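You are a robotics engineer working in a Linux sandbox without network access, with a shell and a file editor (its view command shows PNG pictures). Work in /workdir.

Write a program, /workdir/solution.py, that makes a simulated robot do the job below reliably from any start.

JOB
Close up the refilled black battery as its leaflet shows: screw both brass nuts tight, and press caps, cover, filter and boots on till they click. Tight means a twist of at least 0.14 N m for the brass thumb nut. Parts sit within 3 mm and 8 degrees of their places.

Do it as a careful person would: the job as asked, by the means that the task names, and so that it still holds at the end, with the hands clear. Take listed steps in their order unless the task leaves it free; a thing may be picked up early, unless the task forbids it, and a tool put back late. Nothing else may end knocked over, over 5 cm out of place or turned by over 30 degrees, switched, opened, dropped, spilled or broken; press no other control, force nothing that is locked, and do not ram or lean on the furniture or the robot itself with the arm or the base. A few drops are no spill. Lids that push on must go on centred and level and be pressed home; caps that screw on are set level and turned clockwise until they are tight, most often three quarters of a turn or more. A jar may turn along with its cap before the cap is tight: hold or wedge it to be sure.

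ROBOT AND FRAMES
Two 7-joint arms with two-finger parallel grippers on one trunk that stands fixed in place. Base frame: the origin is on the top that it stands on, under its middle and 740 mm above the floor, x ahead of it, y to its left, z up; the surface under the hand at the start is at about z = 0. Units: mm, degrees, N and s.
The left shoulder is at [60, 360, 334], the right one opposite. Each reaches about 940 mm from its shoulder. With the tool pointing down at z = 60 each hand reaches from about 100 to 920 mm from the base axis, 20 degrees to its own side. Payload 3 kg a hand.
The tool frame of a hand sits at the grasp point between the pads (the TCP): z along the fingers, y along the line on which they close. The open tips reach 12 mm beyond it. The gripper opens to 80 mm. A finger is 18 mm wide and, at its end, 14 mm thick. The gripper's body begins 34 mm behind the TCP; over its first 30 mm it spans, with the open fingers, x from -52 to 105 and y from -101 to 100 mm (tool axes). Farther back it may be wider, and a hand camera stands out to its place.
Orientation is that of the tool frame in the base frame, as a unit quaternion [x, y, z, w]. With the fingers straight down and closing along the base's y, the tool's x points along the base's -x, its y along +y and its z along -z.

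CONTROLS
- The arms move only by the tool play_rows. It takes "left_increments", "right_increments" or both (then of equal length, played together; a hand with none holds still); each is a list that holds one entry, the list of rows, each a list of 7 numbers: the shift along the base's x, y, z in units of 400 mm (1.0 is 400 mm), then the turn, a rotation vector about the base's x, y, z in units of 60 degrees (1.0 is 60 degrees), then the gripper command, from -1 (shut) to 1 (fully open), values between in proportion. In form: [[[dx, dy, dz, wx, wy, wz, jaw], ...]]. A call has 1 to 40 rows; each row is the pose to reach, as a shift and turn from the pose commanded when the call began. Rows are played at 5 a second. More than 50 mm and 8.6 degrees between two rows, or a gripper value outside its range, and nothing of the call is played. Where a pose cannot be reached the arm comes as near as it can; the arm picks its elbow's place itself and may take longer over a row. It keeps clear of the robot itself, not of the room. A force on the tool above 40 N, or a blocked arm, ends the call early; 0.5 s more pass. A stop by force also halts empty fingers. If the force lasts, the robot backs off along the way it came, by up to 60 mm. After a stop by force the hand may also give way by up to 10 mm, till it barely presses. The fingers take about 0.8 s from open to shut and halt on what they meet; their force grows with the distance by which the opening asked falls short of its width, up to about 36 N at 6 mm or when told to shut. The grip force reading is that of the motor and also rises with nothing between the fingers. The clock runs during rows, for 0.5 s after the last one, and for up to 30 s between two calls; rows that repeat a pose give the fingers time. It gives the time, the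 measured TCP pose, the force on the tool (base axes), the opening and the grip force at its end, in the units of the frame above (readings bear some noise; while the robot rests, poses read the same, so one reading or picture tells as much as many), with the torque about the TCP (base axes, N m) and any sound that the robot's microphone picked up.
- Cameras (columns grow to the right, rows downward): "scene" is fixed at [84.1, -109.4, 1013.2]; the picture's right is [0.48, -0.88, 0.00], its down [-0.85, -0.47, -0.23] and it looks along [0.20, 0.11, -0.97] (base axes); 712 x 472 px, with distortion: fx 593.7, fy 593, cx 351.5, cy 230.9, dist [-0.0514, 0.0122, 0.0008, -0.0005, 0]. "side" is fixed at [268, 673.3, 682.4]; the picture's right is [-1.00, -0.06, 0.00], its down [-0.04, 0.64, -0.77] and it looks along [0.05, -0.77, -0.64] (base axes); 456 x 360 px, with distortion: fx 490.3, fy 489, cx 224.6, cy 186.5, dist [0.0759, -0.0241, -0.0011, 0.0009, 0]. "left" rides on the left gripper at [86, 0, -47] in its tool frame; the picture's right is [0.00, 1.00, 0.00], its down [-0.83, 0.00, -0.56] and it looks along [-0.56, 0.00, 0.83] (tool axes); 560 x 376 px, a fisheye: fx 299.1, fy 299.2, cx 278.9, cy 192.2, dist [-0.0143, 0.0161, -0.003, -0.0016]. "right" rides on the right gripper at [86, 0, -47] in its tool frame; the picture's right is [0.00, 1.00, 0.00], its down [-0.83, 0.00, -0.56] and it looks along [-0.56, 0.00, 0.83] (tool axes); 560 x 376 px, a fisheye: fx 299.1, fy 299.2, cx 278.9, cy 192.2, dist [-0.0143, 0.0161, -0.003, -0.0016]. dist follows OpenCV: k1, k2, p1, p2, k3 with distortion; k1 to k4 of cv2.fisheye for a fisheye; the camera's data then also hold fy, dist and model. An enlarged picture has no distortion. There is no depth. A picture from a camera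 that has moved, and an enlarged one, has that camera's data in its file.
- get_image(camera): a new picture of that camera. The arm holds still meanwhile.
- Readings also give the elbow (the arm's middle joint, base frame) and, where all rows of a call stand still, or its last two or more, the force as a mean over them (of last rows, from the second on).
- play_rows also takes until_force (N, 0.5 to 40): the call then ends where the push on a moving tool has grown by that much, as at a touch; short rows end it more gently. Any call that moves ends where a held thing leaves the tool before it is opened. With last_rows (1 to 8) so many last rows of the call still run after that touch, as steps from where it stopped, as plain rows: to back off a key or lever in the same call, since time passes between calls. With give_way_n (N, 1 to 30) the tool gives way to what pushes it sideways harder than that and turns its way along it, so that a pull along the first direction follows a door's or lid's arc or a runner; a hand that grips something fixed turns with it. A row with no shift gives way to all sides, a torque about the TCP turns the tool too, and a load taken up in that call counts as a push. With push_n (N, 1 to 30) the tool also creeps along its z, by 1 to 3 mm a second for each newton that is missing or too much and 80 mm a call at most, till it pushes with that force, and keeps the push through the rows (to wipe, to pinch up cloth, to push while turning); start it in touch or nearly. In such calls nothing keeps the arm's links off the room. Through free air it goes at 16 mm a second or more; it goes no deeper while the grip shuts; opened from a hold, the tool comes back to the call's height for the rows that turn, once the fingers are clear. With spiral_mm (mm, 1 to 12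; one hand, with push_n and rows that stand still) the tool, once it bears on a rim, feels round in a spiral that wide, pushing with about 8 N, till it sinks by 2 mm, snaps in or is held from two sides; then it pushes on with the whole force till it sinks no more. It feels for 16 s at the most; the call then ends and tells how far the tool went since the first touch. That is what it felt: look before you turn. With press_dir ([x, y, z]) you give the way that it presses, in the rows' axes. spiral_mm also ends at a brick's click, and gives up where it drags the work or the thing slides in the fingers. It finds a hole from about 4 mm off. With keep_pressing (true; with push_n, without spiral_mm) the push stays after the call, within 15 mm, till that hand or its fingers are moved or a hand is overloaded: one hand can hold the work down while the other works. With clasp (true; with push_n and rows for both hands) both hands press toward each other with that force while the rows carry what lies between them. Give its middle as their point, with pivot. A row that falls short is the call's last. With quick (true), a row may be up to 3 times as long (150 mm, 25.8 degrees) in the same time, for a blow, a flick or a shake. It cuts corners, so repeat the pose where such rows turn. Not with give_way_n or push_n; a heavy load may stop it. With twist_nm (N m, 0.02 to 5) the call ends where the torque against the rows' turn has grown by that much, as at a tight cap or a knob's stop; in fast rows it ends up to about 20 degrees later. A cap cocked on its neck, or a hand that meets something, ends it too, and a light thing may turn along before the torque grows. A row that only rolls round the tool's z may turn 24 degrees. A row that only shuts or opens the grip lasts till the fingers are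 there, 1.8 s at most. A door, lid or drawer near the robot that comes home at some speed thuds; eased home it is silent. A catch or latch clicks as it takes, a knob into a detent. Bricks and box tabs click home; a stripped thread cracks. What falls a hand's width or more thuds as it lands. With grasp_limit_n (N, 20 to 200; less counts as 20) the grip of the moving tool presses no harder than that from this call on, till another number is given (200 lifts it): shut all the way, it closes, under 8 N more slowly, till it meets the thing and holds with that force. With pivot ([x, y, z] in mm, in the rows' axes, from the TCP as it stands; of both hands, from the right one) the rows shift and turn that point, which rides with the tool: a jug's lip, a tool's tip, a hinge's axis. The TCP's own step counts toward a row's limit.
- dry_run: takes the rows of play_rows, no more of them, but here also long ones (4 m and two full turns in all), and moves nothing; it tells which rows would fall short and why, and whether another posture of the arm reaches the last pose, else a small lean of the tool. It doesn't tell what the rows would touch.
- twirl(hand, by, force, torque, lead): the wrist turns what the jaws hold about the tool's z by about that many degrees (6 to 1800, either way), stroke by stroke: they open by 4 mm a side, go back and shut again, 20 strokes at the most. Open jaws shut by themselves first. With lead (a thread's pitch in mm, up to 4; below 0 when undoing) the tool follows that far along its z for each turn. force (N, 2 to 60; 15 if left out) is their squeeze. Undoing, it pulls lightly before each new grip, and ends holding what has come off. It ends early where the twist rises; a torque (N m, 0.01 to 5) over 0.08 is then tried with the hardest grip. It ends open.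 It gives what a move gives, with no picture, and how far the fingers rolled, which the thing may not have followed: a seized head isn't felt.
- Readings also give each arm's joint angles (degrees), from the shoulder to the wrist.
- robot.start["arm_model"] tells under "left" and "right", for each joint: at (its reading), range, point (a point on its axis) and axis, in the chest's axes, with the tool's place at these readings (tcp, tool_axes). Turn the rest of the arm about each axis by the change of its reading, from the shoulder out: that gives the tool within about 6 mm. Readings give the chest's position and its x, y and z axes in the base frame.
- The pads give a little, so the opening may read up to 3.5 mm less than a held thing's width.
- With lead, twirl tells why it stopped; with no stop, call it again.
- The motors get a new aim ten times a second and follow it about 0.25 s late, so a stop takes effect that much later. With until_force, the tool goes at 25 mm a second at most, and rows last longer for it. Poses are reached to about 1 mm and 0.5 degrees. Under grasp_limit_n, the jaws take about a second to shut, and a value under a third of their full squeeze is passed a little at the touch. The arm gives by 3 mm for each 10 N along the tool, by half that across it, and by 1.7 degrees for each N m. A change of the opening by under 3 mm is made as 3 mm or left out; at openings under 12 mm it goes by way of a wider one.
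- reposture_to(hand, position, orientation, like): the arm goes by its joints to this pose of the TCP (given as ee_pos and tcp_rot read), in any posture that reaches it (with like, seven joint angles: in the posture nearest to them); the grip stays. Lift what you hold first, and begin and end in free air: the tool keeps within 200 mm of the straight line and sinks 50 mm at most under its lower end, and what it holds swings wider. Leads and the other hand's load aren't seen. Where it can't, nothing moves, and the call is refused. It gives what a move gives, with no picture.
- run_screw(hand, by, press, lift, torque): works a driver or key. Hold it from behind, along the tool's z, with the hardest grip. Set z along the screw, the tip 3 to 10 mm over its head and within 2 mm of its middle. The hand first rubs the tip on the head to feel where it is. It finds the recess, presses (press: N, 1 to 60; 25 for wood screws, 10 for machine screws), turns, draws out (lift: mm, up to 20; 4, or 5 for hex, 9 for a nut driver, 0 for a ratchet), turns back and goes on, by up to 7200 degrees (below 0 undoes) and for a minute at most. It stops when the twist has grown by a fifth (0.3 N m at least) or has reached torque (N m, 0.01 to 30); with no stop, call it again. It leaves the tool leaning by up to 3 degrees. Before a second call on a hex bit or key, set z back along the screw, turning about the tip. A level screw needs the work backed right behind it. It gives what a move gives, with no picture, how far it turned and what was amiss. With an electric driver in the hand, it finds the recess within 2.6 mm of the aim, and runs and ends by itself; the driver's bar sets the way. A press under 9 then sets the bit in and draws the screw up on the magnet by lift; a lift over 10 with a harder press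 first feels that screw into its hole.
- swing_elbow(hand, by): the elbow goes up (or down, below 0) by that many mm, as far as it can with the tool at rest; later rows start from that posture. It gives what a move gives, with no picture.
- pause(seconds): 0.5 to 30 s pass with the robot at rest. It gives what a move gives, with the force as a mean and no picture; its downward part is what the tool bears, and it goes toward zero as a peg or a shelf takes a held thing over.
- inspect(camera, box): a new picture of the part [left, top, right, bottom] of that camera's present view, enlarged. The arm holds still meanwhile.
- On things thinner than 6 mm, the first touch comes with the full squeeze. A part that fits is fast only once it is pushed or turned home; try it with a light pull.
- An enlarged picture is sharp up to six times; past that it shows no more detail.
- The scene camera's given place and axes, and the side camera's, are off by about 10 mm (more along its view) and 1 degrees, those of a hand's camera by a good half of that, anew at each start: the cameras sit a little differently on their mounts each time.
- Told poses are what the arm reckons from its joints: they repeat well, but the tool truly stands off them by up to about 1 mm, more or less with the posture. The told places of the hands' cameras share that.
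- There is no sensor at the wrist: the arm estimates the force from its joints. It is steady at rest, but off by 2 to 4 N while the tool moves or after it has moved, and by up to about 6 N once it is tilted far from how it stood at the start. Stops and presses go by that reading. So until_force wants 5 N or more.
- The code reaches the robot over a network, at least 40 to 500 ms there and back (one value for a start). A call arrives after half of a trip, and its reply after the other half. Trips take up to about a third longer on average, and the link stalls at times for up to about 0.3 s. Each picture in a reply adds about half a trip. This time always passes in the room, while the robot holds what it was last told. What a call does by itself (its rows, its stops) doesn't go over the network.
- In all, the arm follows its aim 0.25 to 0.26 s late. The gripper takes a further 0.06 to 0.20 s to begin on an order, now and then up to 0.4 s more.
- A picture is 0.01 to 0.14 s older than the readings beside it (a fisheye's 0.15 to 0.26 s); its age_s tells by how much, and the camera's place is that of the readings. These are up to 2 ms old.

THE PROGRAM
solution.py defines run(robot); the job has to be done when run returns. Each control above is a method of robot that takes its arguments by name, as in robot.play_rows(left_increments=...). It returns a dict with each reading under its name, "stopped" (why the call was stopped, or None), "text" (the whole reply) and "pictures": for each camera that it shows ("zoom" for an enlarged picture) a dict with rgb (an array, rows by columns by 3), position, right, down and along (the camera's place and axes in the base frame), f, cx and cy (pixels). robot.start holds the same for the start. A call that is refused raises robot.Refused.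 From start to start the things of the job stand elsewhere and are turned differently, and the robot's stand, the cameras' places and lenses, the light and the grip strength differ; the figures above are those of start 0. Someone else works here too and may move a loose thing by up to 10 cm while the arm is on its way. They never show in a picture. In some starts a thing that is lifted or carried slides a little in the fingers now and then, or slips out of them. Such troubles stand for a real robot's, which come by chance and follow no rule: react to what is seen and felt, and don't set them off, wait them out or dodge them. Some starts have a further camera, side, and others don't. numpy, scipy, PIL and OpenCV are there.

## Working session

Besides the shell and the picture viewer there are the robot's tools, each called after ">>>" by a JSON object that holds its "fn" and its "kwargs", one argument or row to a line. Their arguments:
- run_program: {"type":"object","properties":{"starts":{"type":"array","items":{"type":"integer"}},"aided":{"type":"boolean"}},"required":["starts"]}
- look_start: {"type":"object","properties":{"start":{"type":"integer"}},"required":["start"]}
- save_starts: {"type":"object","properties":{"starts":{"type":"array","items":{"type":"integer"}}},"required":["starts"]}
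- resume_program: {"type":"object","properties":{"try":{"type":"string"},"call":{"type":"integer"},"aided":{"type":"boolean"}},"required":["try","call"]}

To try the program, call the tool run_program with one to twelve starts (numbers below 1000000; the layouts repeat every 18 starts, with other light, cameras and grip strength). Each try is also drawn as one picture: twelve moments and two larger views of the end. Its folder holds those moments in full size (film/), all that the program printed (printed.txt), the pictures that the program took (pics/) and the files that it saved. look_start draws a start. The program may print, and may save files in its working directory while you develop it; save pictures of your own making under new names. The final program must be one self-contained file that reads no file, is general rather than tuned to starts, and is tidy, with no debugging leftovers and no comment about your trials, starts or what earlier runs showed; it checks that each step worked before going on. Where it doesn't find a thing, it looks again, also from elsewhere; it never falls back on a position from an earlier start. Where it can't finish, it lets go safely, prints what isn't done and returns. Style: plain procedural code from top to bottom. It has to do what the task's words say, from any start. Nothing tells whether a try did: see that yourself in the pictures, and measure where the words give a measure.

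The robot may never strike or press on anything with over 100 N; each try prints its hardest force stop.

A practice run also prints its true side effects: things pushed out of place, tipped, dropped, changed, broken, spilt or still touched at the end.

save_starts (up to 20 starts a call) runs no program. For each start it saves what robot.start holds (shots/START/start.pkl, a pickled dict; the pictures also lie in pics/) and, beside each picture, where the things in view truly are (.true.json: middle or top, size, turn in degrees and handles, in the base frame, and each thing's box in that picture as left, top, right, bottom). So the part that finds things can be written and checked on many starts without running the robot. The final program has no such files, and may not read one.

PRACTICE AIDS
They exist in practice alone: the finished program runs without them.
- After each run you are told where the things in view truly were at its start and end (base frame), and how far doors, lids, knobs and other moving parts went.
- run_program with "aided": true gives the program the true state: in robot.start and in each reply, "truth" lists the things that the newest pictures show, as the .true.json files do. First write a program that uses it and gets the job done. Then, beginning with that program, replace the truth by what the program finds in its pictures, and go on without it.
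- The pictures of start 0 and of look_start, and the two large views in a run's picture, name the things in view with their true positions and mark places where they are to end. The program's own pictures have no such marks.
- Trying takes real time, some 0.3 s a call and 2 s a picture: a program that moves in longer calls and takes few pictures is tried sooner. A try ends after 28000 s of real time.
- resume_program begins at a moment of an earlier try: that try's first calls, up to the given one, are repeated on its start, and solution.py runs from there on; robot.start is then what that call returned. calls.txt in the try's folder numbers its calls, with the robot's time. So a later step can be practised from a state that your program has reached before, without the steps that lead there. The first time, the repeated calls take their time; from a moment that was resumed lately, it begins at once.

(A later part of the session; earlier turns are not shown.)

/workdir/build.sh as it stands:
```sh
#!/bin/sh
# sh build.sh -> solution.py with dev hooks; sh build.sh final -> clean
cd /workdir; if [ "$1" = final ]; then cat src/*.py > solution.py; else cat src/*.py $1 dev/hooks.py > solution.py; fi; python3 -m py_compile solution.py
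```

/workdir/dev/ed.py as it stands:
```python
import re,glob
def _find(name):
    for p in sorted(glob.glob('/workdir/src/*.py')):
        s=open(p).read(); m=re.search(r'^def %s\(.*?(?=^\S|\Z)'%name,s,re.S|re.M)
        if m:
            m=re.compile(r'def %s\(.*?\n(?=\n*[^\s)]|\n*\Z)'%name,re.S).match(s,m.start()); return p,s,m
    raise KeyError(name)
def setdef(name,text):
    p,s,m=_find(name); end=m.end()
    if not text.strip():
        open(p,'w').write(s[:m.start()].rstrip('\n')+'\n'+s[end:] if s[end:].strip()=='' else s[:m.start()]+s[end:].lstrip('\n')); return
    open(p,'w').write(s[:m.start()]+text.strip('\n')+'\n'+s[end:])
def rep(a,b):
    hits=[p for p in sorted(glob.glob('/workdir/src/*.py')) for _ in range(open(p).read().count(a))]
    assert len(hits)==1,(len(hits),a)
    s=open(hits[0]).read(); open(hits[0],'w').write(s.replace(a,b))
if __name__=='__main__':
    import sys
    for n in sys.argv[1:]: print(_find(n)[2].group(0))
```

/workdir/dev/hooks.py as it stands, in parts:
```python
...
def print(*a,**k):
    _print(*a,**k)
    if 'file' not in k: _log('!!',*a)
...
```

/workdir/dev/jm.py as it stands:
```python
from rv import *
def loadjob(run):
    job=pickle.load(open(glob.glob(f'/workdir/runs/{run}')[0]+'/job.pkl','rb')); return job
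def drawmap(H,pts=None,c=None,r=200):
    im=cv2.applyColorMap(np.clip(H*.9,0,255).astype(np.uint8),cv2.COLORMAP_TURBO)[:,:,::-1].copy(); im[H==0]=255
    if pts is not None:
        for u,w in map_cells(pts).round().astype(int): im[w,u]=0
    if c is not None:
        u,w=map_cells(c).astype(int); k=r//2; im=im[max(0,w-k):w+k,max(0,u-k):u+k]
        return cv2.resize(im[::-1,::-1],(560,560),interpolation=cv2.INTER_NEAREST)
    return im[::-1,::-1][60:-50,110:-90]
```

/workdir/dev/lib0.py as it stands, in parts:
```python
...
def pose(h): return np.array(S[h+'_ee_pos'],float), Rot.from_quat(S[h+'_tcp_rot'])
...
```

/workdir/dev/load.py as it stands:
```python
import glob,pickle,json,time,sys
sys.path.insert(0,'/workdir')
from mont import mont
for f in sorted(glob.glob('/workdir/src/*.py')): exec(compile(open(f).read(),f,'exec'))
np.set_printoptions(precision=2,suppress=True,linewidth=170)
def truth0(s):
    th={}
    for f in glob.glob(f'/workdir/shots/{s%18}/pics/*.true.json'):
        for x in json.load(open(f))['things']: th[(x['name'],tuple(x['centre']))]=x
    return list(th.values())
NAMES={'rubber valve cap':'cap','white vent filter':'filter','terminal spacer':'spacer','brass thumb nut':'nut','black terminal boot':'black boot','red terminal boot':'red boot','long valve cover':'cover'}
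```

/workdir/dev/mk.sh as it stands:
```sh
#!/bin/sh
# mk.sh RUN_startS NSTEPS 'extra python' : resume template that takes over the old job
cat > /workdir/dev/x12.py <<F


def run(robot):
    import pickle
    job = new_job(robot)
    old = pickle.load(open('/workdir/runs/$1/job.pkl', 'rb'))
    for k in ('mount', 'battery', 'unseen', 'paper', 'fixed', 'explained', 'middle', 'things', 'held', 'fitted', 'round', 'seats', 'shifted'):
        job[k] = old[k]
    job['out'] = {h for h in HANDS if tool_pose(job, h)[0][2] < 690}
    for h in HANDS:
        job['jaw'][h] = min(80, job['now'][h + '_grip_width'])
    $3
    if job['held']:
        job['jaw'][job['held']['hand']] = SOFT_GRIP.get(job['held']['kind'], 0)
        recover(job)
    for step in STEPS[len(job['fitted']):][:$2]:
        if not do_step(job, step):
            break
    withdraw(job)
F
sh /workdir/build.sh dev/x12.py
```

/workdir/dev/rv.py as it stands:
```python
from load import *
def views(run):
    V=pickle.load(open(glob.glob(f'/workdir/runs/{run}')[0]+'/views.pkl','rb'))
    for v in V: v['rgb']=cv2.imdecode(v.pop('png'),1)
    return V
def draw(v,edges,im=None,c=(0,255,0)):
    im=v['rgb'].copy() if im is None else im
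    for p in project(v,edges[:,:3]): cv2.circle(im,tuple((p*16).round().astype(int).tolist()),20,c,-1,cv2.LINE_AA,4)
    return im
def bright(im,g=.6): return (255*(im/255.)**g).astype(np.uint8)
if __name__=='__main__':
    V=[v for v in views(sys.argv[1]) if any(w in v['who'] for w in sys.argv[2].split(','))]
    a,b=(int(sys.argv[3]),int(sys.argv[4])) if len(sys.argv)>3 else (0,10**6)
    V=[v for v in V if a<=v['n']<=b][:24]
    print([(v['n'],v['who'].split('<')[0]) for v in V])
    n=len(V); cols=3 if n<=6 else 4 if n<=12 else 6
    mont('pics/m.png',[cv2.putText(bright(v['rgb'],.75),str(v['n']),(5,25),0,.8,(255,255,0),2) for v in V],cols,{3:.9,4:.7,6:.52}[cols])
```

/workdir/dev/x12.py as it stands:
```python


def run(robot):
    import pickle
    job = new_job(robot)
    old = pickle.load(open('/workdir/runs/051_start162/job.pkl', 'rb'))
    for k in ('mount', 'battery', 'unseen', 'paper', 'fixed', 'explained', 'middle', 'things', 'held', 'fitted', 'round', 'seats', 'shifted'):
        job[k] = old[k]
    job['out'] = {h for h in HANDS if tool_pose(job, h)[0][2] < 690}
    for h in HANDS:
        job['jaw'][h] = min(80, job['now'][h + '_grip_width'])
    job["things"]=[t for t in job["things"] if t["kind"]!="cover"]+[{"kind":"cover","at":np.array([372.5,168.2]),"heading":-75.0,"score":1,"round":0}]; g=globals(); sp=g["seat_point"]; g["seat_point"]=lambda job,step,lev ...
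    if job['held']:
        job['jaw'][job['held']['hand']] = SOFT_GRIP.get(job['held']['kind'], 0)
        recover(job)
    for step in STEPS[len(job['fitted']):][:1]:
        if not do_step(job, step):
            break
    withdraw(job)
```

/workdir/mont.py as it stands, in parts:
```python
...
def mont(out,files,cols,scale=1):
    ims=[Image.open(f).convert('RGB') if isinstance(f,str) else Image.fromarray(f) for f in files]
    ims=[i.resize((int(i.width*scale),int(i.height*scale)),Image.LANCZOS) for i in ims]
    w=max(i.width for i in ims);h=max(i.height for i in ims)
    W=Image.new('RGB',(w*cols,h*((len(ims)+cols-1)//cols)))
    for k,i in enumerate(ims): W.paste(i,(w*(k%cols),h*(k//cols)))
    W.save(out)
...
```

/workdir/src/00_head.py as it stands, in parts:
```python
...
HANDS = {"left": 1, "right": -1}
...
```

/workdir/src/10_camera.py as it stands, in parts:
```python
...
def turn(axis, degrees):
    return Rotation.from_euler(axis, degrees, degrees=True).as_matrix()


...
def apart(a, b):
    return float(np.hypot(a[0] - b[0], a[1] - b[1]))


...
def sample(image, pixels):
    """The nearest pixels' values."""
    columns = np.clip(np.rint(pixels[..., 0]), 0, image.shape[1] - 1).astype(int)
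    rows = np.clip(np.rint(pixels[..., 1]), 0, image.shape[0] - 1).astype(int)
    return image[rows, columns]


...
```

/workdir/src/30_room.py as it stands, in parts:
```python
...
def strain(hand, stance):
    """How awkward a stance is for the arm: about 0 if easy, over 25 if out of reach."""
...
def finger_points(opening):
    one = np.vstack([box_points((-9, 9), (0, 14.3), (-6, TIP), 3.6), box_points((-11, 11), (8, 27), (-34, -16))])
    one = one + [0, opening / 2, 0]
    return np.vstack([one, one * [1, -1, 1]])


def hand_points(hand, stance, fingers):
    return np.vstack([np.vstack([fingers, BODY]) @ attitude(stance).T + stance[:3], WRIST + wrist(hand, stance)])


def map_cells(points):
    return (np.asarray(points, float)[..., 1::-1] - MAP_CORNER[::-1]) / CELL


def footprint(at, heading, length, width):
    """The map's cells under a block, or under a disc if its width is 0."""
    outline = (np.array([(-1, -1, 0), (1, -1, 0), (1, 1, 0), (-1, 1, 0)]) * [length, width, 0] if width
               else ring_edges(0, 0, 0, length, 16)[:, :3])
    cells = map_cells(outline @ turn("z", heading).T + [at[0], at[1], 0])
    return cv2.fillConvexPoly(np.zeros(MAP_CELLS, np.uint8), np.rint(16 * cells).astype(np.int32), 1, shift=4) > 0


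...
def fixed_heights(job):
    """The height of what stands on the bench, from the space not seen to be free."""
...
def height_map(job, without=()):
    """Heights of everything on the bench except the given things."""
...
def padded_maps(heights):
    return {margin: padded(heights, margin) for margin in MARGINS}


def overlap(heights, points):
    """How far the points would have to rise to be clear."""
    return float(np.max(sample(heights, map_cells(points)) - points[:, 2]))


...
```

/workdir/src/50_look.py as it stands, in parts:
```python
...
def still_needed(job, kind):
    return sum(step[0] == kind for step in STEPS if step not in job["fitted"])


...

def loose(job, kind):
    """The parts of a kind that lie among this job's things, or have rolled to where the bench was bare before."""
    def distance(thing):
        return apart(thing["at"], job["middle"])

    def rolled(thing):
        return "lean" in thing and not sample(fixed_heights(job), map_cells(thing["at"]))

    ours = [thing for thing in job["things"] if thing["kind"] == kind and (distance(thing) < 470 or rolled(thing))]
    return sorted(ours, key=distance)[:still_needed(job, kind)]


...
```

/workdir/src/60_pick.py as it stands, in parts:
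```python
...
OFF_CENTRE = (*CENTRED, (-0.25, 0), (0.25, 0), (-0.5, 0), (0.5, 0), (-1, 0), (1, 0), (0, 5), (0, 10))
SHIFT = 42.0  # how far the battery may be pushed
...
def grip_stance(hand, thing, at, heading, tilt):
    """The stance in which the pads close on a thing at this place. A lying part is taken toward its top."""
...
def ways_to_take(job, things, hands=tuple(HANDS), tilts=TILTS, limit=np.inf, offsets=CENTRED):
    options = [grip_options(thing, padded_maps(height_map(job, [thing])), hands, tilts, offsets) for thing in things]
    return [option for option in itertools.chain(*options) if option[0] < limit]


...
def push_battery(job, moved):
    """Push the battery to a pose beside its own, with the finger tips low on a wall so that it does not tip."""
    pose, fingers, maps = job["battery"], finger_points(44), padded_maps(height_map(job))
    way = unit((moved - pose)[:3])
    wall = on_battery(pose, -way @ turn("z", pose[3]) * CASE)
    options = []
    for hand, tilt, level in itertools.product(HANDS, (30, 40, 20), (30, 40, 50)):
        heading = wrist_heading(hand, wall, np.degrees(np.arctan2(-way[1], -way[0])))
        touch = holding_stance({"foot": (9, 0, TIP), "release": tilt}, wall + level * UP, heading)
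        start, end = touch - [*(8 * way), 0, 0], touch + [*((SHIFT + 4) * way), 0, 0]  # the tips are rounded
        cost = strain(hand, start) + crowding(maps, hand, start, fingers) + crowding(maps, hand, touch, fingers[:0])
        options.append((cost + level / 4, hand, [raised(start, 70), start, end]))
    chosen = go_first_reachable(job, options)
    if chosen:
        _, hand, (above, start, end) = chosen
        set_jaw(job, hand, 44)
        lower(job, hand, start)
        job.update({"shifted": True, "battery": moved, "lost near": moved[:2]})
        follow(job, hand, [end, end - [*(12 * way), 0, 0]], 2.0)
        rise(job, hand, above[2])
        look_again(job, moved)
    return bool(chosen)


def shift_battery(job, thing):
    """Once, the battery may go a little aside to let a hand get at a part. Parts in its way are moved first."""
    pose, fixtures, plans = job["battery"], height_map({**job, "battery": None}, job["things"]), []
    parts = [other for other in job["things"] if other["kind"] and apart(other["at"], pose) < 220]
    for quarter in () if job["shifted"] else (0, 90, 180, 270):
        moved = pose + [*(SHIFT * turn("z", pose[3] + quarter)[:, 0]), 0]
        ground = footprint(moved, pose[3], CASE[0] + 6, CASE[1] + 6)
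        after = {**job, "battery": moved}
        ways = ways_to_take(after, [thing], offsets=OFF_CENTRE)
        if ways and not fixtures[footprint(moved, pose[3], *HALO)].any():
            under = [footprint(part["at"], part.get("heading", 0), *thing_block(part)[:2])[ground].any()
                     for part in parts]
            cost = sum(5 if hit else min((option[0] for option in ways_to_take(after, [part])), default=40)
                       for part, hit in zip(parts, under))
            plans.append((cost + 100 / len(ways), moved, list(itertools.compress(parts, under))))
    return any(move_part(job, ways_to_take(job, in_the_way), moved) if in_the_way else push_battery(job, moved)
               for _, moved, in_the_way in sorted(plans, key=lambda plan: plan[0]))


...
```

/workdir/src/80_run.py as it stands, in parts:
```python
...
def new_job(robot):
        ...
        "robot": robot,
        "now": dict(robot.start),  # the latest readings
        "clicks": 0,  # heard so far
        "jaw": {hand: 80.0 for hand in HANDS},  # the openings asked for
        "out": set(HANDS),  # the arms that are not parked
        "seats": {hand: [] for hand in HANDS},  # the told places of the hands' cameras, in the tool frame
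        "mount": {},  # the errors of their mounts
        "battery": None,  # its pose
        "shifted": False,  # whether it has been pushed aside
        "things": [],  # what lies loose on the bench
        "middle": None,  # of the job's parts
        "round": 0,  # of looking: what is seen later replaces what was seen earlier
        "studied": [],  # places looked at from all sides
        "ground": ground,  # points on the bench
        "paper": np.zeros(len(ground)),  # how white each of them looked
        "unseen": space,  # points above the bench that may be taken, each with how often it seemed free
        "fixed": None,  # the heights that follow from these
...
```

```bash
cd /workdir; n=$(grep -n "black boot slipped" runs/054_start175/trace.txt | head -1 | cut -d: -f1); sed -n "$((n+15)),$((n+40))p" runs/054_start175/trace.txt | cut -c1-130; sed -n 1,12p src/30_room.py; sed -n 152,212p src/30_room.py; cd dev; cat > v9.py <<'E'
from jm import *
run='054_start175'
job=loadjob(run); V=views(run)
for v in V[::-1]:
    t=[t for t in v['things'] if t['kind']=='black boot']
    if t: print(v['n'],t); break
t={'kind':'black boot','at':np.array([454.,-83]),'lean':90,'heading':0} if not t else t[0]
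H=height_map(job,[t]); c=map_cells(t['at']).astype(int); r=150
H=np.pad(H,r)[c[1]:c[1]+2*r,c[0]:c[0]+2*r]
im=cv2.applyColorMap(np.clip(H*1.2,0,255).astype(np.uint8),cv2.COLORMAP_TURBO)[...,::-1].copy(); cv2.circle(im,(r,r),4,(255,255,255),1)
mont('/workdir/pics/m.png',[cv2.resize(np.ascontiguousarray(im[::-1,::-1]),(560,560),interpolation=0),cv2.resize(bright(V[-2]['rgb'],.8),(560,560)),cv2.resize(bright(V[-1]['rgb'],.8),(560,560))],3,1.0)
E
python3 v9.py
```

```text
875 1608.1 travel<look_down  l [387.2, -77.7, 330.2] F [0.4, 1.6, 1.1] Tz 0.2 w 80.1 0.1  
  chose (1.7, 'left', [387.0, -78.0, 330.0, 6.0, 34.0], [-88, -21, 125, 100, 38, 96, 34])
  battery [293.95 -80.8   -1.9    7.55] 0.93 82
879 1613.3 go_any_way<lead_out  l [439.7, 400.3, 399.8] F [-0.7, 0.3, 0.6] Tz 0.01 w 80.1 0.0  
880 1616.2 reposture<unwind reposture_to l [365.4, 589.4, 287.3] F [1.6, 0.6, 0.7] Tz 0.11 w 80.1 0.1  
881 1618.0 reposture<unwind reposture_to l [247.1, 690.2, 374.6] F [2.1, 0.7, -0.2] Tz -0.01 w 80.1 0.1  
882 1619.5 reposture<unwind reposture_to l [209.8, 667.4, 494.8] F [1.1, 1.7, -0.1] Tz 0.14 w 80.1 0.0  
883 1621.0 reposture<unwind reposture_to l [238.9, 622.7, 537.3] F [0.3, 2.8, -1.0] Tz 0.33 w 80.1 0.0  
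884 1622.8 reposture<unwind reposture_to l [338.8, 561.3, 495.3] F [-1.0, 1.9, 1.1] Tz 0.14 w 80.1 0.1  
885 1625.8 reposture<take_posture reposture_to l [505.8, 480.2, 706.7] F [0.4, 0.9, -0.2] Tz 0.18 w 80.1 0.1  
886 1629.0 reposture<take_posture reposture_to r [440.3, -399.8, 400.3] F [-1.1, -1.2, -2.4] Tz -0.04 w 27.5 0.1  
888 1633.0 travel<look_down  r [495.4, -203.1, 329.2] F [-1.3, -1.9, -1.5] Tz -0.27 w 27.5 0.0  
  chose (0.3, 'right', [496.0, -203.0, 330.0, 12.0, 34.0], [7, 7, 12, 108, 3, 99, 6])
889 1634.7 look_down<study  r [495.4, -203.1, 329.2] F [-1.3, -1.9, -1.5] Tz -0.26 w 80.1 0.1  
  battery [292.95 -80.72  -2.04   7.57] 0.91 75
893 1640.1 travel<look_down  r [493.9, -66.3, 329.8] F [-2.4, -0.6, -0.1] Tz -0.17 w 80.1 0.0  
  chose (0.4, 'right', [494.0, -67.0, 330.0, 21.0, 34.0], [16, 19, 18, 93, 2, 103, 14])
  battery [293.5  -81.77   0.26   7.36] 0.93 75
897 1645.5 travel<look_down  r [496.4, 38.3, 329.8] F [-1.9, -1.8, -1.5] Tz -0.36 w 80.1 0.2  
  chose (1.7, 'right', [496.0, 39.0, 330.0, -12.0, 34.0], [20, 23, 17, 89, 19, 92, 46])
  battery [291.65 -80.66  -0.4    6.47] 0.82 50
901 1650.7 travel<look_down  r [519.7, -69.5, 329.6] F [-2.9, 0.5, -1.8] Tz -0.14 w 80.1 0.0  
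  chose (0.5, 'right', [520.0, -69.0, 330.0, 17.0, 34.0], [16, 22, 17, 88, 3, 104, 16])
  battery [293.61 -81.68   0.27   7.59] 0.78 74
  chose None
  chose None


# ---------------------------------------------------------------- room for the hand
# A stance is the tool's x, y, z, its heading and its tilt about the line on which the fingers close.
# At heading 0 and tilt 0 the fingers point down and the camera is on the robot's side of them.

MAP_CORNER, MAP_CELLS, CELL = np.array([-240.0, -800.0]), (520, 860), 2.0
UNSEEN = 280.0  # the height taken for whatever was never seen to be free
HALO = (96, 66)  # half length and width of the ground that the battery hides or shades
MARGINS = {18: 0.0, 10: 1.0, 5: 3.0, 2: 9.0}  # clearance: what it costs to have no more than that

# The trunk and the arms' feet as upright blocks: x, y, half length, half width (0 if round), top.
def fixed_heights(job):
    """The height of what stands on the bench, from the space not seen to be free."""
    if job["fixed"] is None:
        solid = np.zeros((MAP_CELLS[0] // 2, MAP_CELLS[1] // 2, int(UNSEEN / 10) + 1), bool)
        solid[tuple(((job["unseen"][:, :3] - [*MAP_CORNER, 0]) // [2 * CELL, 2 * CELL, 10]).astype(int).T)] = True
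        heights = 10.0 * np.argmin(solid, 2)
        heights *= large_patches(heights > 0, 12)
        leaflets = leaflet_heights(heights > 0, (job["paper"].reshape(heights.shape) > 0) & ~job["explained"][::2, ::2])
        heights = np.where(leaflets > 0, leaflets, ndimage.maximum_filter(heights * (leaflets == 0), 3))
        job["fixed"] = np.kron(heights, np.ones((2, 2))).astype(np.float32)
    return job["fixed"]


def height_map(job, without=()):
    """Heights of everything on the bench except the given things."""
    pose = job["battery"]
    blocks = [(thing["at"], thing.get("heading", 0), *thing_block(thing), not any(thing is other for other in without))
              for thing in job["things"]]
    blocks += [((x, y), 0, *size, True) for x, y, *size in ROBOT]
    if pose is not None:
        job["explained"] |= footprint(pose, pose[3], *HALO)
        blocks += [(on_battery(pose, (x, y, 0)), pose[3], *size, True) for x, y, *size in battery_blocks(job["fitted"])]
    for thing in job["things"]:
        length, width, _ = thing_block(thing)
        if thing["kind"]:
            job["explained"] |= footprint(thing["at"], thing.get("heading", 0), length + 13, width and width + 13)
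    heights = fixed_heights(job) * ~job["explained"]
    for at, heading, length, width, top, counted in blocks:
        if counted:
            heights = np.maximum(heights, footprint(at, heading, length - 0.5, width and width - 0.5) * np.float32(top))
    return heights


def padded(heights, margin):
    grown = cv2.dilate(heights, disc(margin / CELL))
    return grown + (grown > 0) * np.float32(margin / 2)


def padded_maps(heights):
    return {margin: padded(heights, margin) for margin in MARGINS}


def overlap(heights, points):
    """How far the points would have to rise to be clear."""
    return float(np.max(sample(heights, map_cells(points)) - points[:, 2]))


def in_sight(heights, stance, point):
    """Whether a point is in the view of the hand's camera, with nothing between them."""
    across, _, along = (np.array(point) - stance[:3]) @ attitude(stance) - CAMERA
    line = np.linspace(point, stance[:3] + attitude(stance) @ (CAMERA + 8 * UP), 30)[5:]
    return (abs(np.degrees(np.arctan2(-across, along)) - CAMERA_LEAN) < 28
            and overlap(heights, line) <= 0 and not np.all((line > LEDGE[0]) & (line < LEDGE[1]), 1).any())


def crowding(maps, hand, stance, fingers):
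    """The cost of the hand's clearance in a stance; infinite if it has none."""
    points = hand_points(hand, stance, fingers)
    if points[len(fingers):, 2].min() < 2.5:
        return np.inf
    return next((cost for margin, cost in MARGINS.items() if overlap(maps[margin], points) <= 0), np.inf)
903 [{'kind': 'black boot', 'at': array([454.08, -82.17]), 'lean': 90, 'heading': np.float64(5.837711168438389), 'score': np.float64(0.7045454545454546), 'round': 29}]
```

View /workdir/pics/m.png

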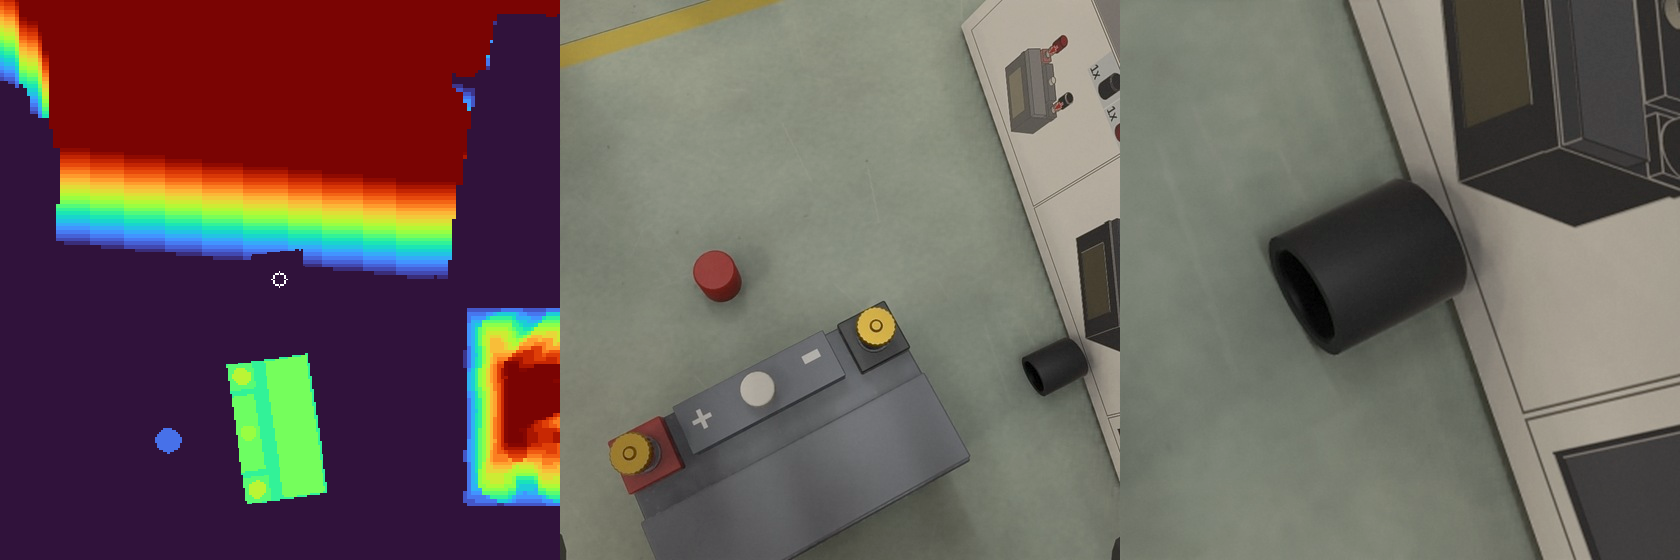

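```bash
cd /workdir; sed -n 13,106p src/30_room.py; cd dev; cat > v10.py <<'E'
from jm import *
job=loadjob('054_start175')
t={'kind':'black boot','at':np.array([454.08,-82.17]),'lean':90,'heading':5.84}
job['things'].append(t)
o=sorted(ways_to_take(job,[t],offsets=OFF_CENTRE),key=lambda o:o[0]); print(len(o),[(round(c,1),h[0],s[1].round().tolist()) for c,h,s,_ in o[:8]])
maps=padded_maps(height_map(job,[t])); R=[]
for hand in HANDS:
  for heading in range(-180,180,10):
    for tilt in (-26,-18,-10,0,10,20,30,40):
      for aside in (-22,-11,0,11,22):
        for back in (-10,0,10):
          st=grip_stance(hand,t,t['at']+turn('z',heading)[:2,:2]@(back,aside),heading,tilt)
          f=np.vstack([finger_points(w) for w in {35,35+2*abs(aside)}])
          P=hand_points(hand,st,f)
          R.append((overlap(maps[2],P),overlap(maps[2],P[:len(f)]),hand[0],heading,tilt,aside,back,round(strain(hand,st),1)))
for r in sorted(R)[:14]: print(np.round(r[:2],1),r[2:])
E
python3 v10.py
```

```text
MAST = (-30, 0, 20, 8, 600)
ROBOT = [(0, 0, 50, 0, 45), (-25, 0, 50, 24, 118), MAST] + [
    block for y in (360, -360) for block in ((55, y, 90, 0, 135), (-15, y, 75, 94, 70), (60, y, 76, 0, 600))]
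LEDGE = ((0, -28, 85), (72, 28, 125))  # two corners of the trunk's overhanging plate, which can hide a part

# Points in the tool frame (the knuckle first), and how far the robot keeps each from the arms' first axes.
BULK = np.array([(0, 0, -207, 152), (0, 0, -70, 152), (0, 70, -70, 132), (0, -70, -70, 132), (88, 0, -66, 121)], float)


def attitude(stance):
    return turn("z", stance[3]) @ turn("y", 180 + stance[4])


def shoulder(hand):
    return np.array([60.0, 360.0 * HANDS[hand], 334.0])


def bearing(hand, place):
    return float(np.degrees(np.arctan2(place[1] - shoulder(hand)[1], place[0] - shoulder(hand)[0])))


def wrist_heading(hand, place, heading):
    """The same heading, counted in the turn that the last joint can reach."""
    middle = bearing(hand, place) - 45 * HANDS[hand]
    return middle + wrap(heading - middle)


def wrist(hand, stance):
    axis = attitude(stance)[:, 2]
    knuckle = stance[:3] - 207 * axis
    inward = shoulder(hand) + 300 * UP - knuckle
    return knuckle + 88 * unit(inward - (inward @ axis) * axis)


def strain(hand, stance):
    """How awkward a stance is for the arm: about 0 if easy, over 25 if out of reach."""
    points = BULK[:, :3] @ attitude(stance).T + stance[:3]
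    gap = np.min(np.hypot(points[:, 0] - shoulder("left")[0], np.abs(points[:, 1]) - shoulder("left")[1]) - BULK[:, 3])
    near, far = apart(points[0], shoulder(hand)), np.linalg.norm(wrist(hand, stance) - shoulder(hand))
    twist = abs(stance[3] - bearing(hand, stance) + 45 * HANDS[hand])
    toward_mast = max(0, apart(stance, MAST) - apart(points[0], MAST)) * (apart(points[0], MAST) < 200)
    return (np.interp(near, (235, 262, 360), (30, 6, 0)) + np.interp(far, (620, 700, 725), (0, 6, 30))
            + np.interp(gap, (-25, -2, 0, 25), (30, 8, 3, 0)) + twist / 150 + max(0, twist - 125) / 8
            + min(toward_mast / 15, 6))


def box_points(xs, ys, zs, step=6.0):
    points = lattice(*(np.linspace(low, high, int(np.ceil((high - low) / step)) + 1) for low, high in (xs, ys, zs)))
    return points[np.any((points == points.min(0)) | (points == points.max(0)), 1)]


def body_points():
    """Points on the gripper's body, its camera and the last link, in the tool frame."""
    camera = box_points((-13, 13), (-22, 22), (-13, 13)) @ turn("y", -34).T + [88, 0, -66]
    strut = box_points((-32, 32), (-6, 6), (-6, 6)) @ turn("y", -20).T + [55, 0, -83]
    link = [ring_edges(0, 0, z, 46, 28)[:, :3] for z in range(-290, -100, 12)]
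    return np.vstack([box_points((-24, 26), (-102, 102), (-106, -34), 7), box_points((-52, -28), (-18, 18), (-84, -45)),
                      box_points((-32, 32), (-102, 102), (-152, -106), 12), camera, strut, *link])


BODY = body_points()
WRIST = 72 * unit(box_points((-1, 1), (-1, 1), (-1, 1), 0.4))


def finger_points(opening):
    one = np.vstack([box_points((-9, 9), (0, 14.3), (-6, TIP), 3.6), box_points((-11, 11), (8, 27), (-34, -16))])
    one = one + [0, opening / 2, 0]
    return np.vstack([one, one * [1, -1, 1]])


def hand_points(hand, stance, fingers):
    return np.vstack([np.vstack([fingers, BODY]) @ attitude(stance).T + stance[:3], WRIST + wrist(hand, stance)])


def map_cells(points):
    return (np.asarray(points, float)[..., 1::-1] - MAP_CORNER[::-1]) / CELL


def footprint(at, heading, length, width):
    """The map's cells under a block, or under a disc if its width is 0."""
    outline = (np.array([(-1, -1, 0), (1, -1, 0), (1, 1, 0), (-1, 1, 0)]) * [length, width, 0] if width
               else ring_edges(0, 0, 0, length, 16)[:, :3])
    cells = map_cells(outline @ turn("z", heading).T + [at[0], at[1], 0])
    return cv2.fillConvexPoly(np.zeros(MAP_CELLS, np.uint8), np.rint(16 * cells).astype(np.int32), 1, shift=4) > 0


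def thing_block(thing):
    """Half length, half width (0 if round) and height of a thing as it rests."""
    if thing["kind"] == "cover":
        return COVER
    radius, height = ROUND.get(thing["kind"]) or (thing["size"] / 2, min(thing["size"], 30))
    return (height / 2, radius, 2 * radius) if thing.get("lean") == 90 else (radius, 0, height)


0 []
[10.1 -4.4] ('l', 170, 20, -22, 10, np.float64(0.7))
[10.1 -4.4] ('r', 170, 20, -22, 10, np.float64(0.6))
[13.1 -1.5] ('r', 160, 20, -11, 10, np.float64(0.5))
[13.1 -1.5] ('l', 160, 20, -11, 10, np.float64(0.7))
[13.6 13.6] ('l', -180, 30, -22, -10, np.float64(0.6))
[13.6 13.6] ('l', -180, 30, -11, -10, np.float64(0.6))
[13.6 13.6] ('l', -180, 30, 0, -10, np.float64(0.6))
[13.6 13.6] ('r', -180, 30, -22, -10, np.float64(0.7))
[13.6 13.6] ('r', -180, 30, -11, -10, np.float64(0.7))
[13.6 13.6] ('r', -180, 30, 0, -10, np.float64(0.7))
[15.3  3.8] ('l', 170, 30, -22, 0, np.float64(0.7))
[15.3  3.8] ('r', 170, 30, -22, 0, np.float64(0.6))
[15.3 13.6] ('r', 160, 30, -11, 0, np.float64(0.5))
[15.3 13.6] ('l', 160, 30, -11, 0, np.float64(0.7))
```

```bash
cd /workdir; python3 - <<'E'
import sys; sys.path.insert(0,'/workdir/dev')
from ed import *
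rep('''        job.update({"shifted": True, "battery": moved, "lost near": moved[:2]})
''','''        job.update({"pushed from": job["pushed from"] + [pose], "battery": moved, "lost near": moved[:2]})
''')
rep('''"""Once, the battery may go a little aside to let a hand get at a part. Parts in its way are moved first."""''','''"""The battery may go a little aside, or back, to let a hand get at a part. Parts in its way are moved first."""''')
rep('''    for quarter in () if job["shifted"] else (0, 90, 180, 270):
        moved = pose + [*(SHIFT * turn("z", pose[3] + quarter)[:, 0]), 0]
''','''    for quarter in (0, 90, 180, 270):
        moved = pose + [*(SHIFT * turn("z", pose[3] + quarter)[:, 0]), 0]
        if job["pushed from"] and apart(moved, job["pushed from"][0]) > SHIFT + 2:
            continue
''')
rep('''        "shifted": False,  # whether it has been pushed aside''','''        "pushed from": [],  # the poses from which it has been pushed aside''')
E
sed -i "s/, 'seats', 'shifted')/, 'seats')/" dev/mk.sh; grep -n shifted src/*.py dev/jm.py; n=$(grep -n "hand met something" runs/054_start173/trace.txt | head -1 | cut -d: -f1); sed -n "$((n-32)),$((n+22))p" runs/054_start173/trace.txt | grep -v "travel<look\|battery" | cut -c1-175
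```

```text
  chose (0.4, 'right', [510.0, -102.0, 333.0, 19.0, 34.0], [16, 17, 13, 94, 2, 102, 11])
646 1161.3 look_down<look_again  r [509.6, -101.3, 332.9] F [-0.8, -3.1, 0.8] Tz -0.38 w 79.9 0.0  
  chose None
  chose None
650 1172.1 move_part<fetch  l [506.1, 479.9, 706.0] F [-0.6, -0.8, -0.2] Tz 0.1 w 27.1 0.0  
651 1173.8 move_part<fetch  r [509.6, -101.3, 332.9] F [-0.7, -2.9, 0.7] Tz -0.36 w 27.1 0.0  
653 1179.2 travel<move_part  r [476.2, -68.6, 147.7] F [-0.5, -0.5, 0.3] Tz -0.26 w 27.1 0.1  
654 1181.5 travel<move_part  r [469.8, -62.3, 87.8] F [-0.5, -0.5, 0.2] Tz -0.23 w 27.1 0.0  
  chose (10.8, 'right', [470.0, -63.0, 17.0, 198.0, 30.0], [13, 21, 17, 134, -114, 12, -59])
655 1182.5 pick_up<move_part  r [469.8, -62.3, 87.9] F [-0.5, -0.3, 0.1] Tz -0.25 w 27.1 0.1  
!! nut: the nut rests otherwise than it seemed from afar
658 1186.0 recover  r [470.1, -62.5, 169.9] F [-0.6, 1.3, -0.7] Tz -0.36 w 27.1 0.1  
  chose (0.4, 'right', [510.0, -102.0, 333.0, 19.0, 34.0], [17, 17, 12, 94, 3, 102, 11])
662 1195.2 look_down<look_again  r [509.8, -101.6, 332.8] F [-0.9, -3.2, 0.9] Tz -0.25 w 79.9 0.0  
  chose None
  chose None
664 1201.5 move_part<fetch  l [506.1, 479.9, 706.0] F [0.6, 0.9, 0.4] Tz 0.24 w 27.1 0.0  
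665 1203.0 move_part<fetch  r [509.8, -101.6, 332.8] F [-0.8, -3.1, 0.7] Tz -0.26 w 26.7 0.1  
667 1207.0 go_any_way<lead_out  r [439.8, -400.2, 400.0] F [0.5, -0.4, -0.2] Tz -0.14 w 26.7 0.1  
668 1210.4 reposture<take_posture reposture_to r [505.6, -479.9, 706.4] F [-0.4, -0.8, -0.5] Tz -0.18 w 26.7 0.0  
669 1213.6 reposture<take_posture reposture_to l [440.1, 399.9, 399.6] F [-0.3, 0.2, 0.2] Tz 0.17 w 27.1 0.1  
671 1218.7 travel<move_part  l [462.2, 53.2, 165.9] F [-0.4, 1.4, -0.4] Tz 0.19 w 27.1 0.2  
672 1221.3 travel<move_part  l [470.4, -61.3, 87.7] F [-0.9, 0.4, 1.4] Tz 0.03 w 27.1 0.0  
  chose (10.5, 'left', [470.0, -62.0, 16.0, -162.0, 30.0], [33, 29, 17, 120, -67, 38, -58])
673 1222.4 pick_up<move_part  l [470.5, -61.2, 87.9] F [-0.9, 0.4, 1.5] Tz 0.05 w 27.1 0.2  
  sight nut [479.7 -86.4] 0.82
675 1226.2 pick_up<move_part  l [470.4, -61.2, 87.8] F [-0.9, 0.4, 1.5] Tz 0.03 w 79.9 0.1  
676 1229.9 lower<pick_up  l [471.0, -62.1, 29.7] F [-0.5, 0.7, 2.1] Tz 0.15 w 79.9 0.0  stopped in row 15 (left hand): TOUCH
!! nut: the hand met something on its way down
678 1231.9 recover  l [470.8, -61.9, 169.7] F [-0.8, 1.1, 0.3] Tz 0.06 w 79.9 0.0  
  chose (2.8, 'left', [457.0, -103.0, 333.0, -107.0, 34.0], [42, 26, 21, 83, -32, 98, -42])
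  chose None
  chose None
682 1243.2 move_part<fetch  l [457.1, -103.3, 333.3] F [-1.5, 0.4, 0.8] Tz 0.2 w 27.4 0.1  
683 1244.2 move_part<fetch  r [505.7, -480.0, 705.9] F [0.2, -0.4, -0.1] Tz -0.12 w 26.7 0.1  
685 1248.5 travel<move_part  l [470.4, -61.8, 87.4] F [-0.7, 0.4, 1.9] Tz 0.29 w 27.4 0.0  
  chose (10.5, 'left', [470.0, -62.0, 16.0, -162.0, 30.0], [33, 29, 17, 120, -68, 39, -58])
686 1249.5 pick_up<move_part  l [470.4, -61.8, 87.5] F [-0.8, 0.4, 1.9] Tz 0.29 w 27.4 0.1  
  sight nut [479.9 -86.4] 0.73
688 1253.0 pick_up<move_part  l [470.4, -61.8, 87.4] F [-0.8, 0.4, 1.9] Tz 0.29 w 79.9 0.0  
689 1256.7 lower<pick_up  l [470.2, -62.9, 27.5] F [-1.1, 0.6, 7.9] Tz 0.34 w 79.9 0.0  
690 1258.3 lower<pick_up  l [470.0, -63.6, 25.2] F [-2.5, 1.1, 4.6] Tz 0.23 w 79.9 0.1  stopped in row 5 (left hand): TOUCH
!! nut: the hand met something on its way down
692 1260.3 recover  l [469.1, -62.8, 168.7] F [-0.5, -0.3, -0.5] Tz 0.18 w 79.9 0.0  
  chose (2.8, 'left', [457.0, -103.0, 333.0, -107.0, 34.0], [42, 26, 21, 83, -32, 98, -42])
  chose None
  chose None
```

```bash
cd /workdir; n=$(grep -n "hand met something" runs/054_start173/trace.txt | head -1 | cut -d: -f1); sed -n "$((n+22)),$((n+190))p" runs/054_start173/trace.txt | grep  "^!!\|chose (.*, [12][0-9]\.0, -\?[0-9.]*, -\?[0-9.]*\]\|sight nut\|TOUCH\|STEP" | cut -c1-120; python3 dev/rv.py 054_start173 examine,sight,look_again,look_down 655 681
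```

```text
  chose (10.8, 'right', [470.0, -62.0, 16.0, 198.0, 30.0], [20, 21, 10, 134, -115, 10, -56])
  sight nut [480.  -86.6] 0.84
709 1305.6 lower<pick_up  r [470.6, -61.9, 25.4] F [-1.1, 0.9, 4.6] Tz -0.4 w 79.5 0.1  stopped in row 4 (right hand): T
!! nut: the hand met something on its way down
  chose (10.8, 'right', [470.0, -62.0, 16.0, 198.0, 30.0], [21, 21, 9, 134, -117, 9, -55])
  sight nut [479.9 -86.7] 0.8
725 1340.5 lower<pick_up  r [470.0, -61.6, 24.2] F [-0.8, 0.8, 2.5] Tz -0.35 w 79.9 0.0  stopped in row 4 (right hand): 
!! nut: the hand met something on its way down
  chose (10.5, 'left', [470.0, -62.0, 16.0, -162.0, 30.0], [34, 29, 16, 120, -68, 38, -57])
  sight nut [479.7 -86.5] 0.71
745 1386.8 lower<pick_up  l [469.7, -62.2, 23.8] F [-1.9, -0.4, 3.6] Tz 0.11 w 79.9 0.0  stopped in row 4 (left hand): T
!! nut: the hand met something on its way down
  chose (14.8, 'left', [473.0, -87.0, 16.0, -174.0, 30.0], [33, 31, 17, 118, -73, 34, -64])
  sight nut [479.6 -86.7] 0.73
  chose (7.7, 'left', [366.0, 152.0, 16.0, -135.0, 30.0], [28, 14, 11, 153, -74, 34, -26])
764 1429.3 put_down<move_part  l [365.6, 152.4, 16.3] F [-1.2, 0.9, 3.1] Tz 0.12 w 16.5 35.6  stopped in row 12 (left ha
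  chose (0.1, 'left', [370.0, 158.0, 14.0, -66.0, 0.0], [24, 4, 8, 161, -1, 15, -32])
!! nut: the nut rests otherwise than it seemed from afar
  chose (-10.9, 'left', [369.0, 156.0, 16.0, 42.0, -26.0], [-63, -20, 105, 161, -32, 14, 117])
  sight nut [370.3 156.9] 0.88
  chose (-4.2, 'left', [329.0, 129.0, 15.0, 30.0, 50.0], [-118, -28, 144, 140, 59, 73, 6])
  chose (-11.3, 'right', [319.0, 120.0, 16.0, 33.0, -26.0], [11, 33, 47, 131, -96, 30, 104])
  sight nut [324.3 122.8] 0.92
  chose (4.9, 'right', [367.0, 99.0, 15.0, 135.0, 50.0], [31, 52, 44, 106, -76, 90, -22])
  chose (0.2, 'left', [369.0, 94.0, 14.0, -120.0, 0.0], [34, 9, 6, 154, -3, 17, -77])
  sight nut [368.6  94.9] 0.98
  sight nut [368.2  94.3] 0.99
!! nut: the nut slipped out of the fingers
  chose (0.7, 'left', [368.0, 97.0, 14.0, 18.0, 0.0], [23, 9, 16, 155, -8, 17, 64])
  sight nut [368.4  96.3] 0.95
[(656, 'sight'), (663, 'look_down'), (674, 'sight'), (681, 'look_down')]
```

View /workdir/pics/m.png

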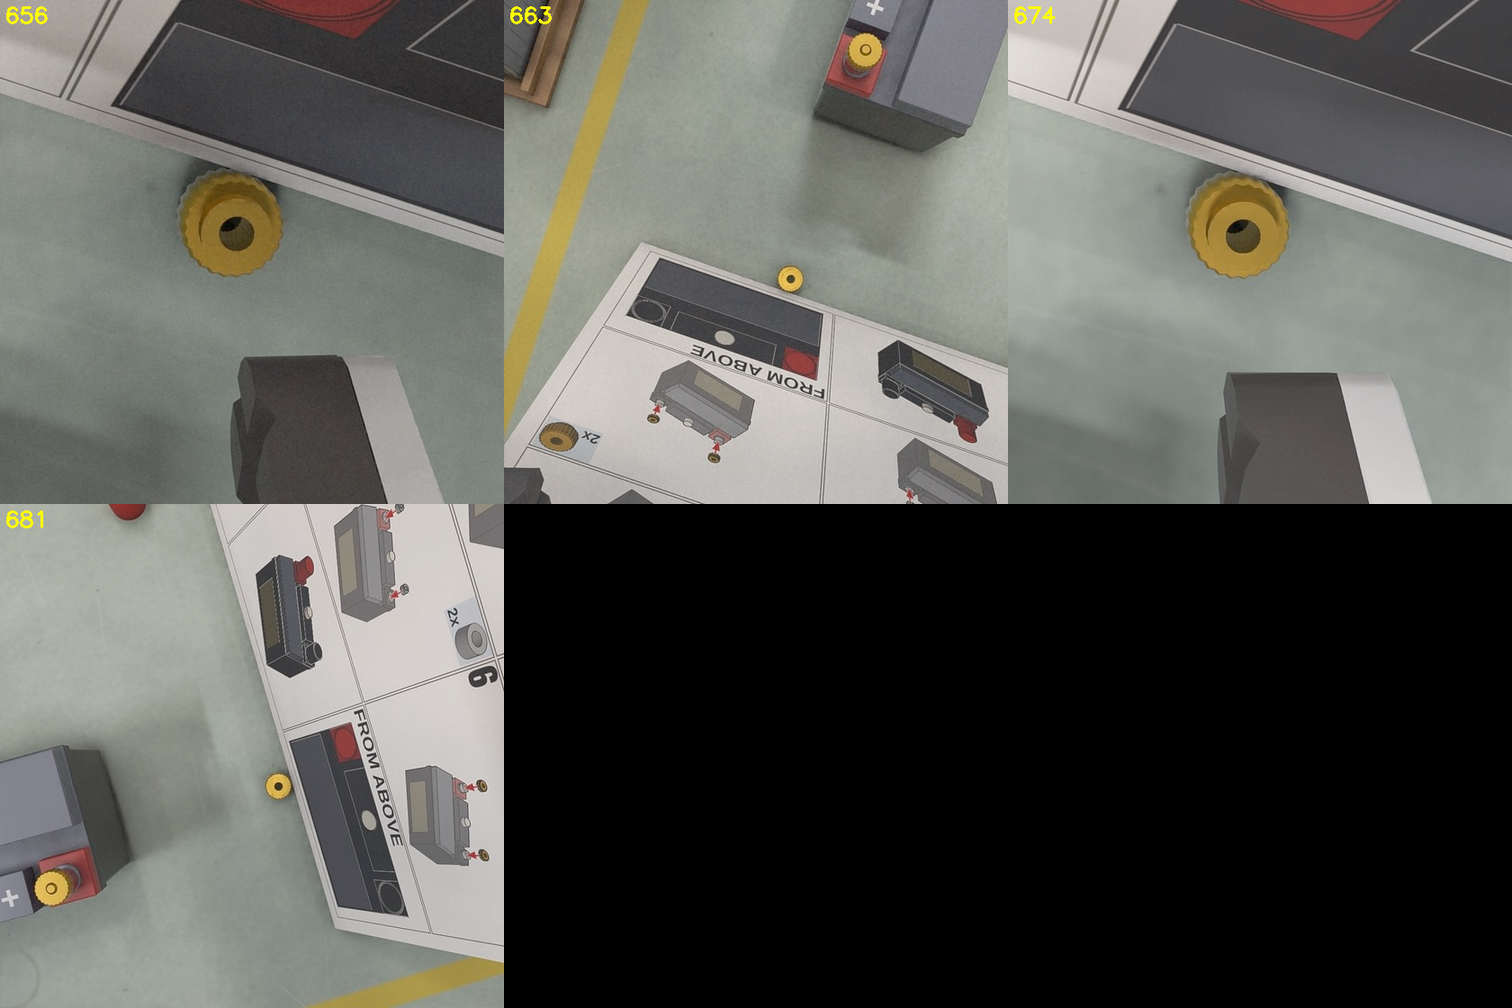

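```bash
cd /workdir; python3 dev/ed.py leaflet_heights run_sums; cd dev; cat > v11.py <<'E'
from jm import *
for run,y in (('054_start173',-86),('054_start175',-83)):
    job=loadjob(run); F=fixed_heights(job); H=height_map(job)
    for yy in (y-22,y,y+22):
        xs=np.arange(450,520,4); P=np.stack([xs,0*xs+yy],1)
        print(run,yy,'fixed',sample(F,map_cells(P)).round().astype(int).tolist()); print('   map',sample(H,map_cells(P)).round().astype(int).tolist())
print(xs.tolist())
E
python3 v11.py; cd ..; grep -h -o '"leaflet[^}]*}' shots/11/*.true.json shots/11/pics/*.true.json 2>/dev/null | head -3; ls shots | head -30 | tr '\n' ' '
```

```text
def leaflet_heights(taken, white):
    """Leaflets are wide white sheets at the back that lean away from the robot. Gives 0 where there is none."""
    taken = ndimage.binary_closing(taken, np.ones((5, 1)), border_value=1)
    depth, rest = (2 * CELL * run_sums(taken[::way], taken[::way])[::way] for way in (1, -1))
    front = (depth + rest > 130) & (depth < 70) & ~np.logical_and.accumulate(taken, 0)
    whiteness = ndimage.uniform_filter(np.where(white, 1.0, -1.0) * front, (35, 50))
    front &= ndimage.maximum_filter(whiteness, (1, 50)) > 0.08
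    hem = taken & (depth <= 16)
    ends = hem & ndimage.maximum_filter(white, (5, 3)) & ndimage.maximum_filter(front & hem, (7, 51))
    sheets = run_sums(ndimage.binary_propagation(front, mask=front | ends), taken) > 0
    return np.minimum(UNSEEN, 2.0 * ndimage.maximum_filter(depth * sheets, (1, 7))) * sheets

def run_sums(values, mask):
    """For each cell, the sum of the values along x for as long as the mask has lasted."""
    total = np.cumsum(values, 0)
    return total - np.maximum.accumulate(total * ~mask, 0)

054_start173 -108 fixed [0, 0, 0, 0, 0, 0, 0, 0, 0, 0, 8, 16, 24, 32, 40, 48, 56, 64]
   map [0, 0, 0, 0, 0, 0, 0, 0, 0, 0, 0, 0, 0, 0, 40, 48, 56, 64]
054_start173 -86 fixed [0, 0, 0, 0, 0, 0, 0, 0, 0, 0, 8, 16, 24, 32, 40, 48, 56, 64]
   map [0, 0, 0, 0, 0, 0, 0, 0, 0, 0, 0, 0, 0, 0, 40, 48, 56, 64]
054_start173 -64 fixed [0, 0, 0, 0, 0, 0, 0, 0, 0, 0, 0, 16, 24, 32, 40, 48, 56, 64]
   map [0, 0, 0, 0, 0, 0, 0, 0, 0, 0, 0, 16, 24, 32, 40, 48, 56, 64]
054_start175 -105 fixed [0, 0, 0, 0, 0, 0, 16, 24, 32, 40, 48, 56, 64, 72, 80, 88, 96, 104]
   map [0, 0, 0, 0, 0, 0, 0, 0, 0, 0, 48, 56, 64, 72, 80, 88, 96, 104]
054_start175 -83 fixed [0, 0, 0, 0, 0, 0, 8, 16, 24, 32, 40, 48, 56, 64, 72, 80, 88, 96]
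   map [0, 0, 0, 0, 0, 0, 0, 0, 0, 32, 40, 48, 56, 64, 72, 80, 88, 96]
054_start175 -61 fixed [0, 0, 0, 0, 0, 0, 8, 16, 24, 32, 40, 48, 56, 64, 72, 80, 88, 96]
   map [0, 0, 0, 0, 0, 0, 0, 0, 24, 32, 40, 48, 56, 64, 72, 80, 88, 96]
[450, 454, 458, 462, 466, 470, 474, 478, 482, 486, 490, 494, 498, 502, 506, 510, 514, 518]
"leaflet", "centre": [587.0, 15.0, 133.0], "size": [420.0, 193.0, 265.0], "yaw": -91.0, "tilt": 0, "foot_top_z": [0.0, 265.0], "box": [-18, 84, 338, 341]}
"leaflet", "centre": [587.0, 15.0, 133.0], "size": [420.0, 193.0, 265.0], "yaw": -91.0, "tilt": 0, "foot_top_z": [0.0, 265.0], "box": [290, 8, 610, 345]}
"leaflet", "centre": [587.0, 15.0, 133.0], "size": [420.0, 193.0, 265.0], "yaw": -91.0, "tilt": 0, "foot_top_z": [0.0, 265.0], "box": [478, 124, 625, 396]}
0 1 10 100 101 102 103 104 105 106 107 108 109 11 110 111 112 113 114 115 116 117 12 13 14 15 16 17 2 3 
```

```bash
cd /workdir; python3 - <<'E'
import sys; sys.path.insert(0,'/workdir/dev')
from ed import *
rep('''def height_map(job, without=()):''','''def rolled(job, thing):
    """Whether a part has come to where the bench was bare before."""
    return "lean" in thing and not sample(fixed_heights(job), map_cells(thing["at"]))


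def height_map(job, without=()):''')
rep('''        if thing["kind"]:
            job["explained"] |= footprint(thing["at"]''','''        if thing["kind"] and not rolled(job, thing):
            job["explained"] |= footprint(thing["at"]''')
setdef('loose','''def loose(job, kind):
    """The parts of a kind that lie among this job's things, or have rolled away from them."""
    def distance(thing):
        return apart(thing["at"], job["middle"])

    ours = [thing for thing in job["things"] if thing["kind"] == kind and (distance(thing) < 470 or rolled(job, thing))]
    return sorted(ours, key=distance)[:still_needed(job, kind)]
''')
E
cd dev; cat > v10.py <<'E'
from jm import *
job=loadjob('054_start173')
t={'kind':'nut','at':np.array([479.7,-86.5]),'lean':180,'heading':0}
job['explained']&=~footprint((490,-90),0,45,0)
job['things'].append(t)
o=sorted(ways_to_take(job,[t],offsets=OFF_CENTRE),key=lambda o:o[0]); print(len(o),[(round(c,1),h[0],s[1].round().tolist()) for c,h,s,_ in o[:10]])
E
python3 v10.py
```

```text
2 [(np.float64(28.3), 'r', [469.0, -84.0, 16.0, 168.0, 30.0]), (np.float64(28.4), 'l', [469.0, -84.0, 16.0, -192.0, 30.0])]
```

```bash
cd /workdir/dev; cat > v10.py <<'E'
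from jm import *
for slack in (2,4,6,8):
    job=loadjob('054_start173')
    t={'kind':'nut','at':np.array([479.7,-86.5]),'lean':180,'heading':0}
    job['explained']&=~footprint((490,-90),0,45,0)
    job['explained']|=footprint(t['at'],0,9+slack,0)
    job['things'].append(t)
    o=sorted(ways_to_take(job,[t],['left'],offsets=OFF_CENTRE),key=lambda o:o[0]); print(slack,len(o),[(round(float(c),1),*s[1].round().astype(int)[[0,1,3,4]].tolist()) for c,h,s,_ in o[:8]])
E
python3 v10.py
```

```text
2 1 [(28.4, 469, -84, -192, 30)]
4 1 [(28.4, 469, -84, -192, 30)]
6 1 [(28.4, 469, -84, -192, 30)]
8 1 [(28.4, 469, -84, -192, 30)]
```

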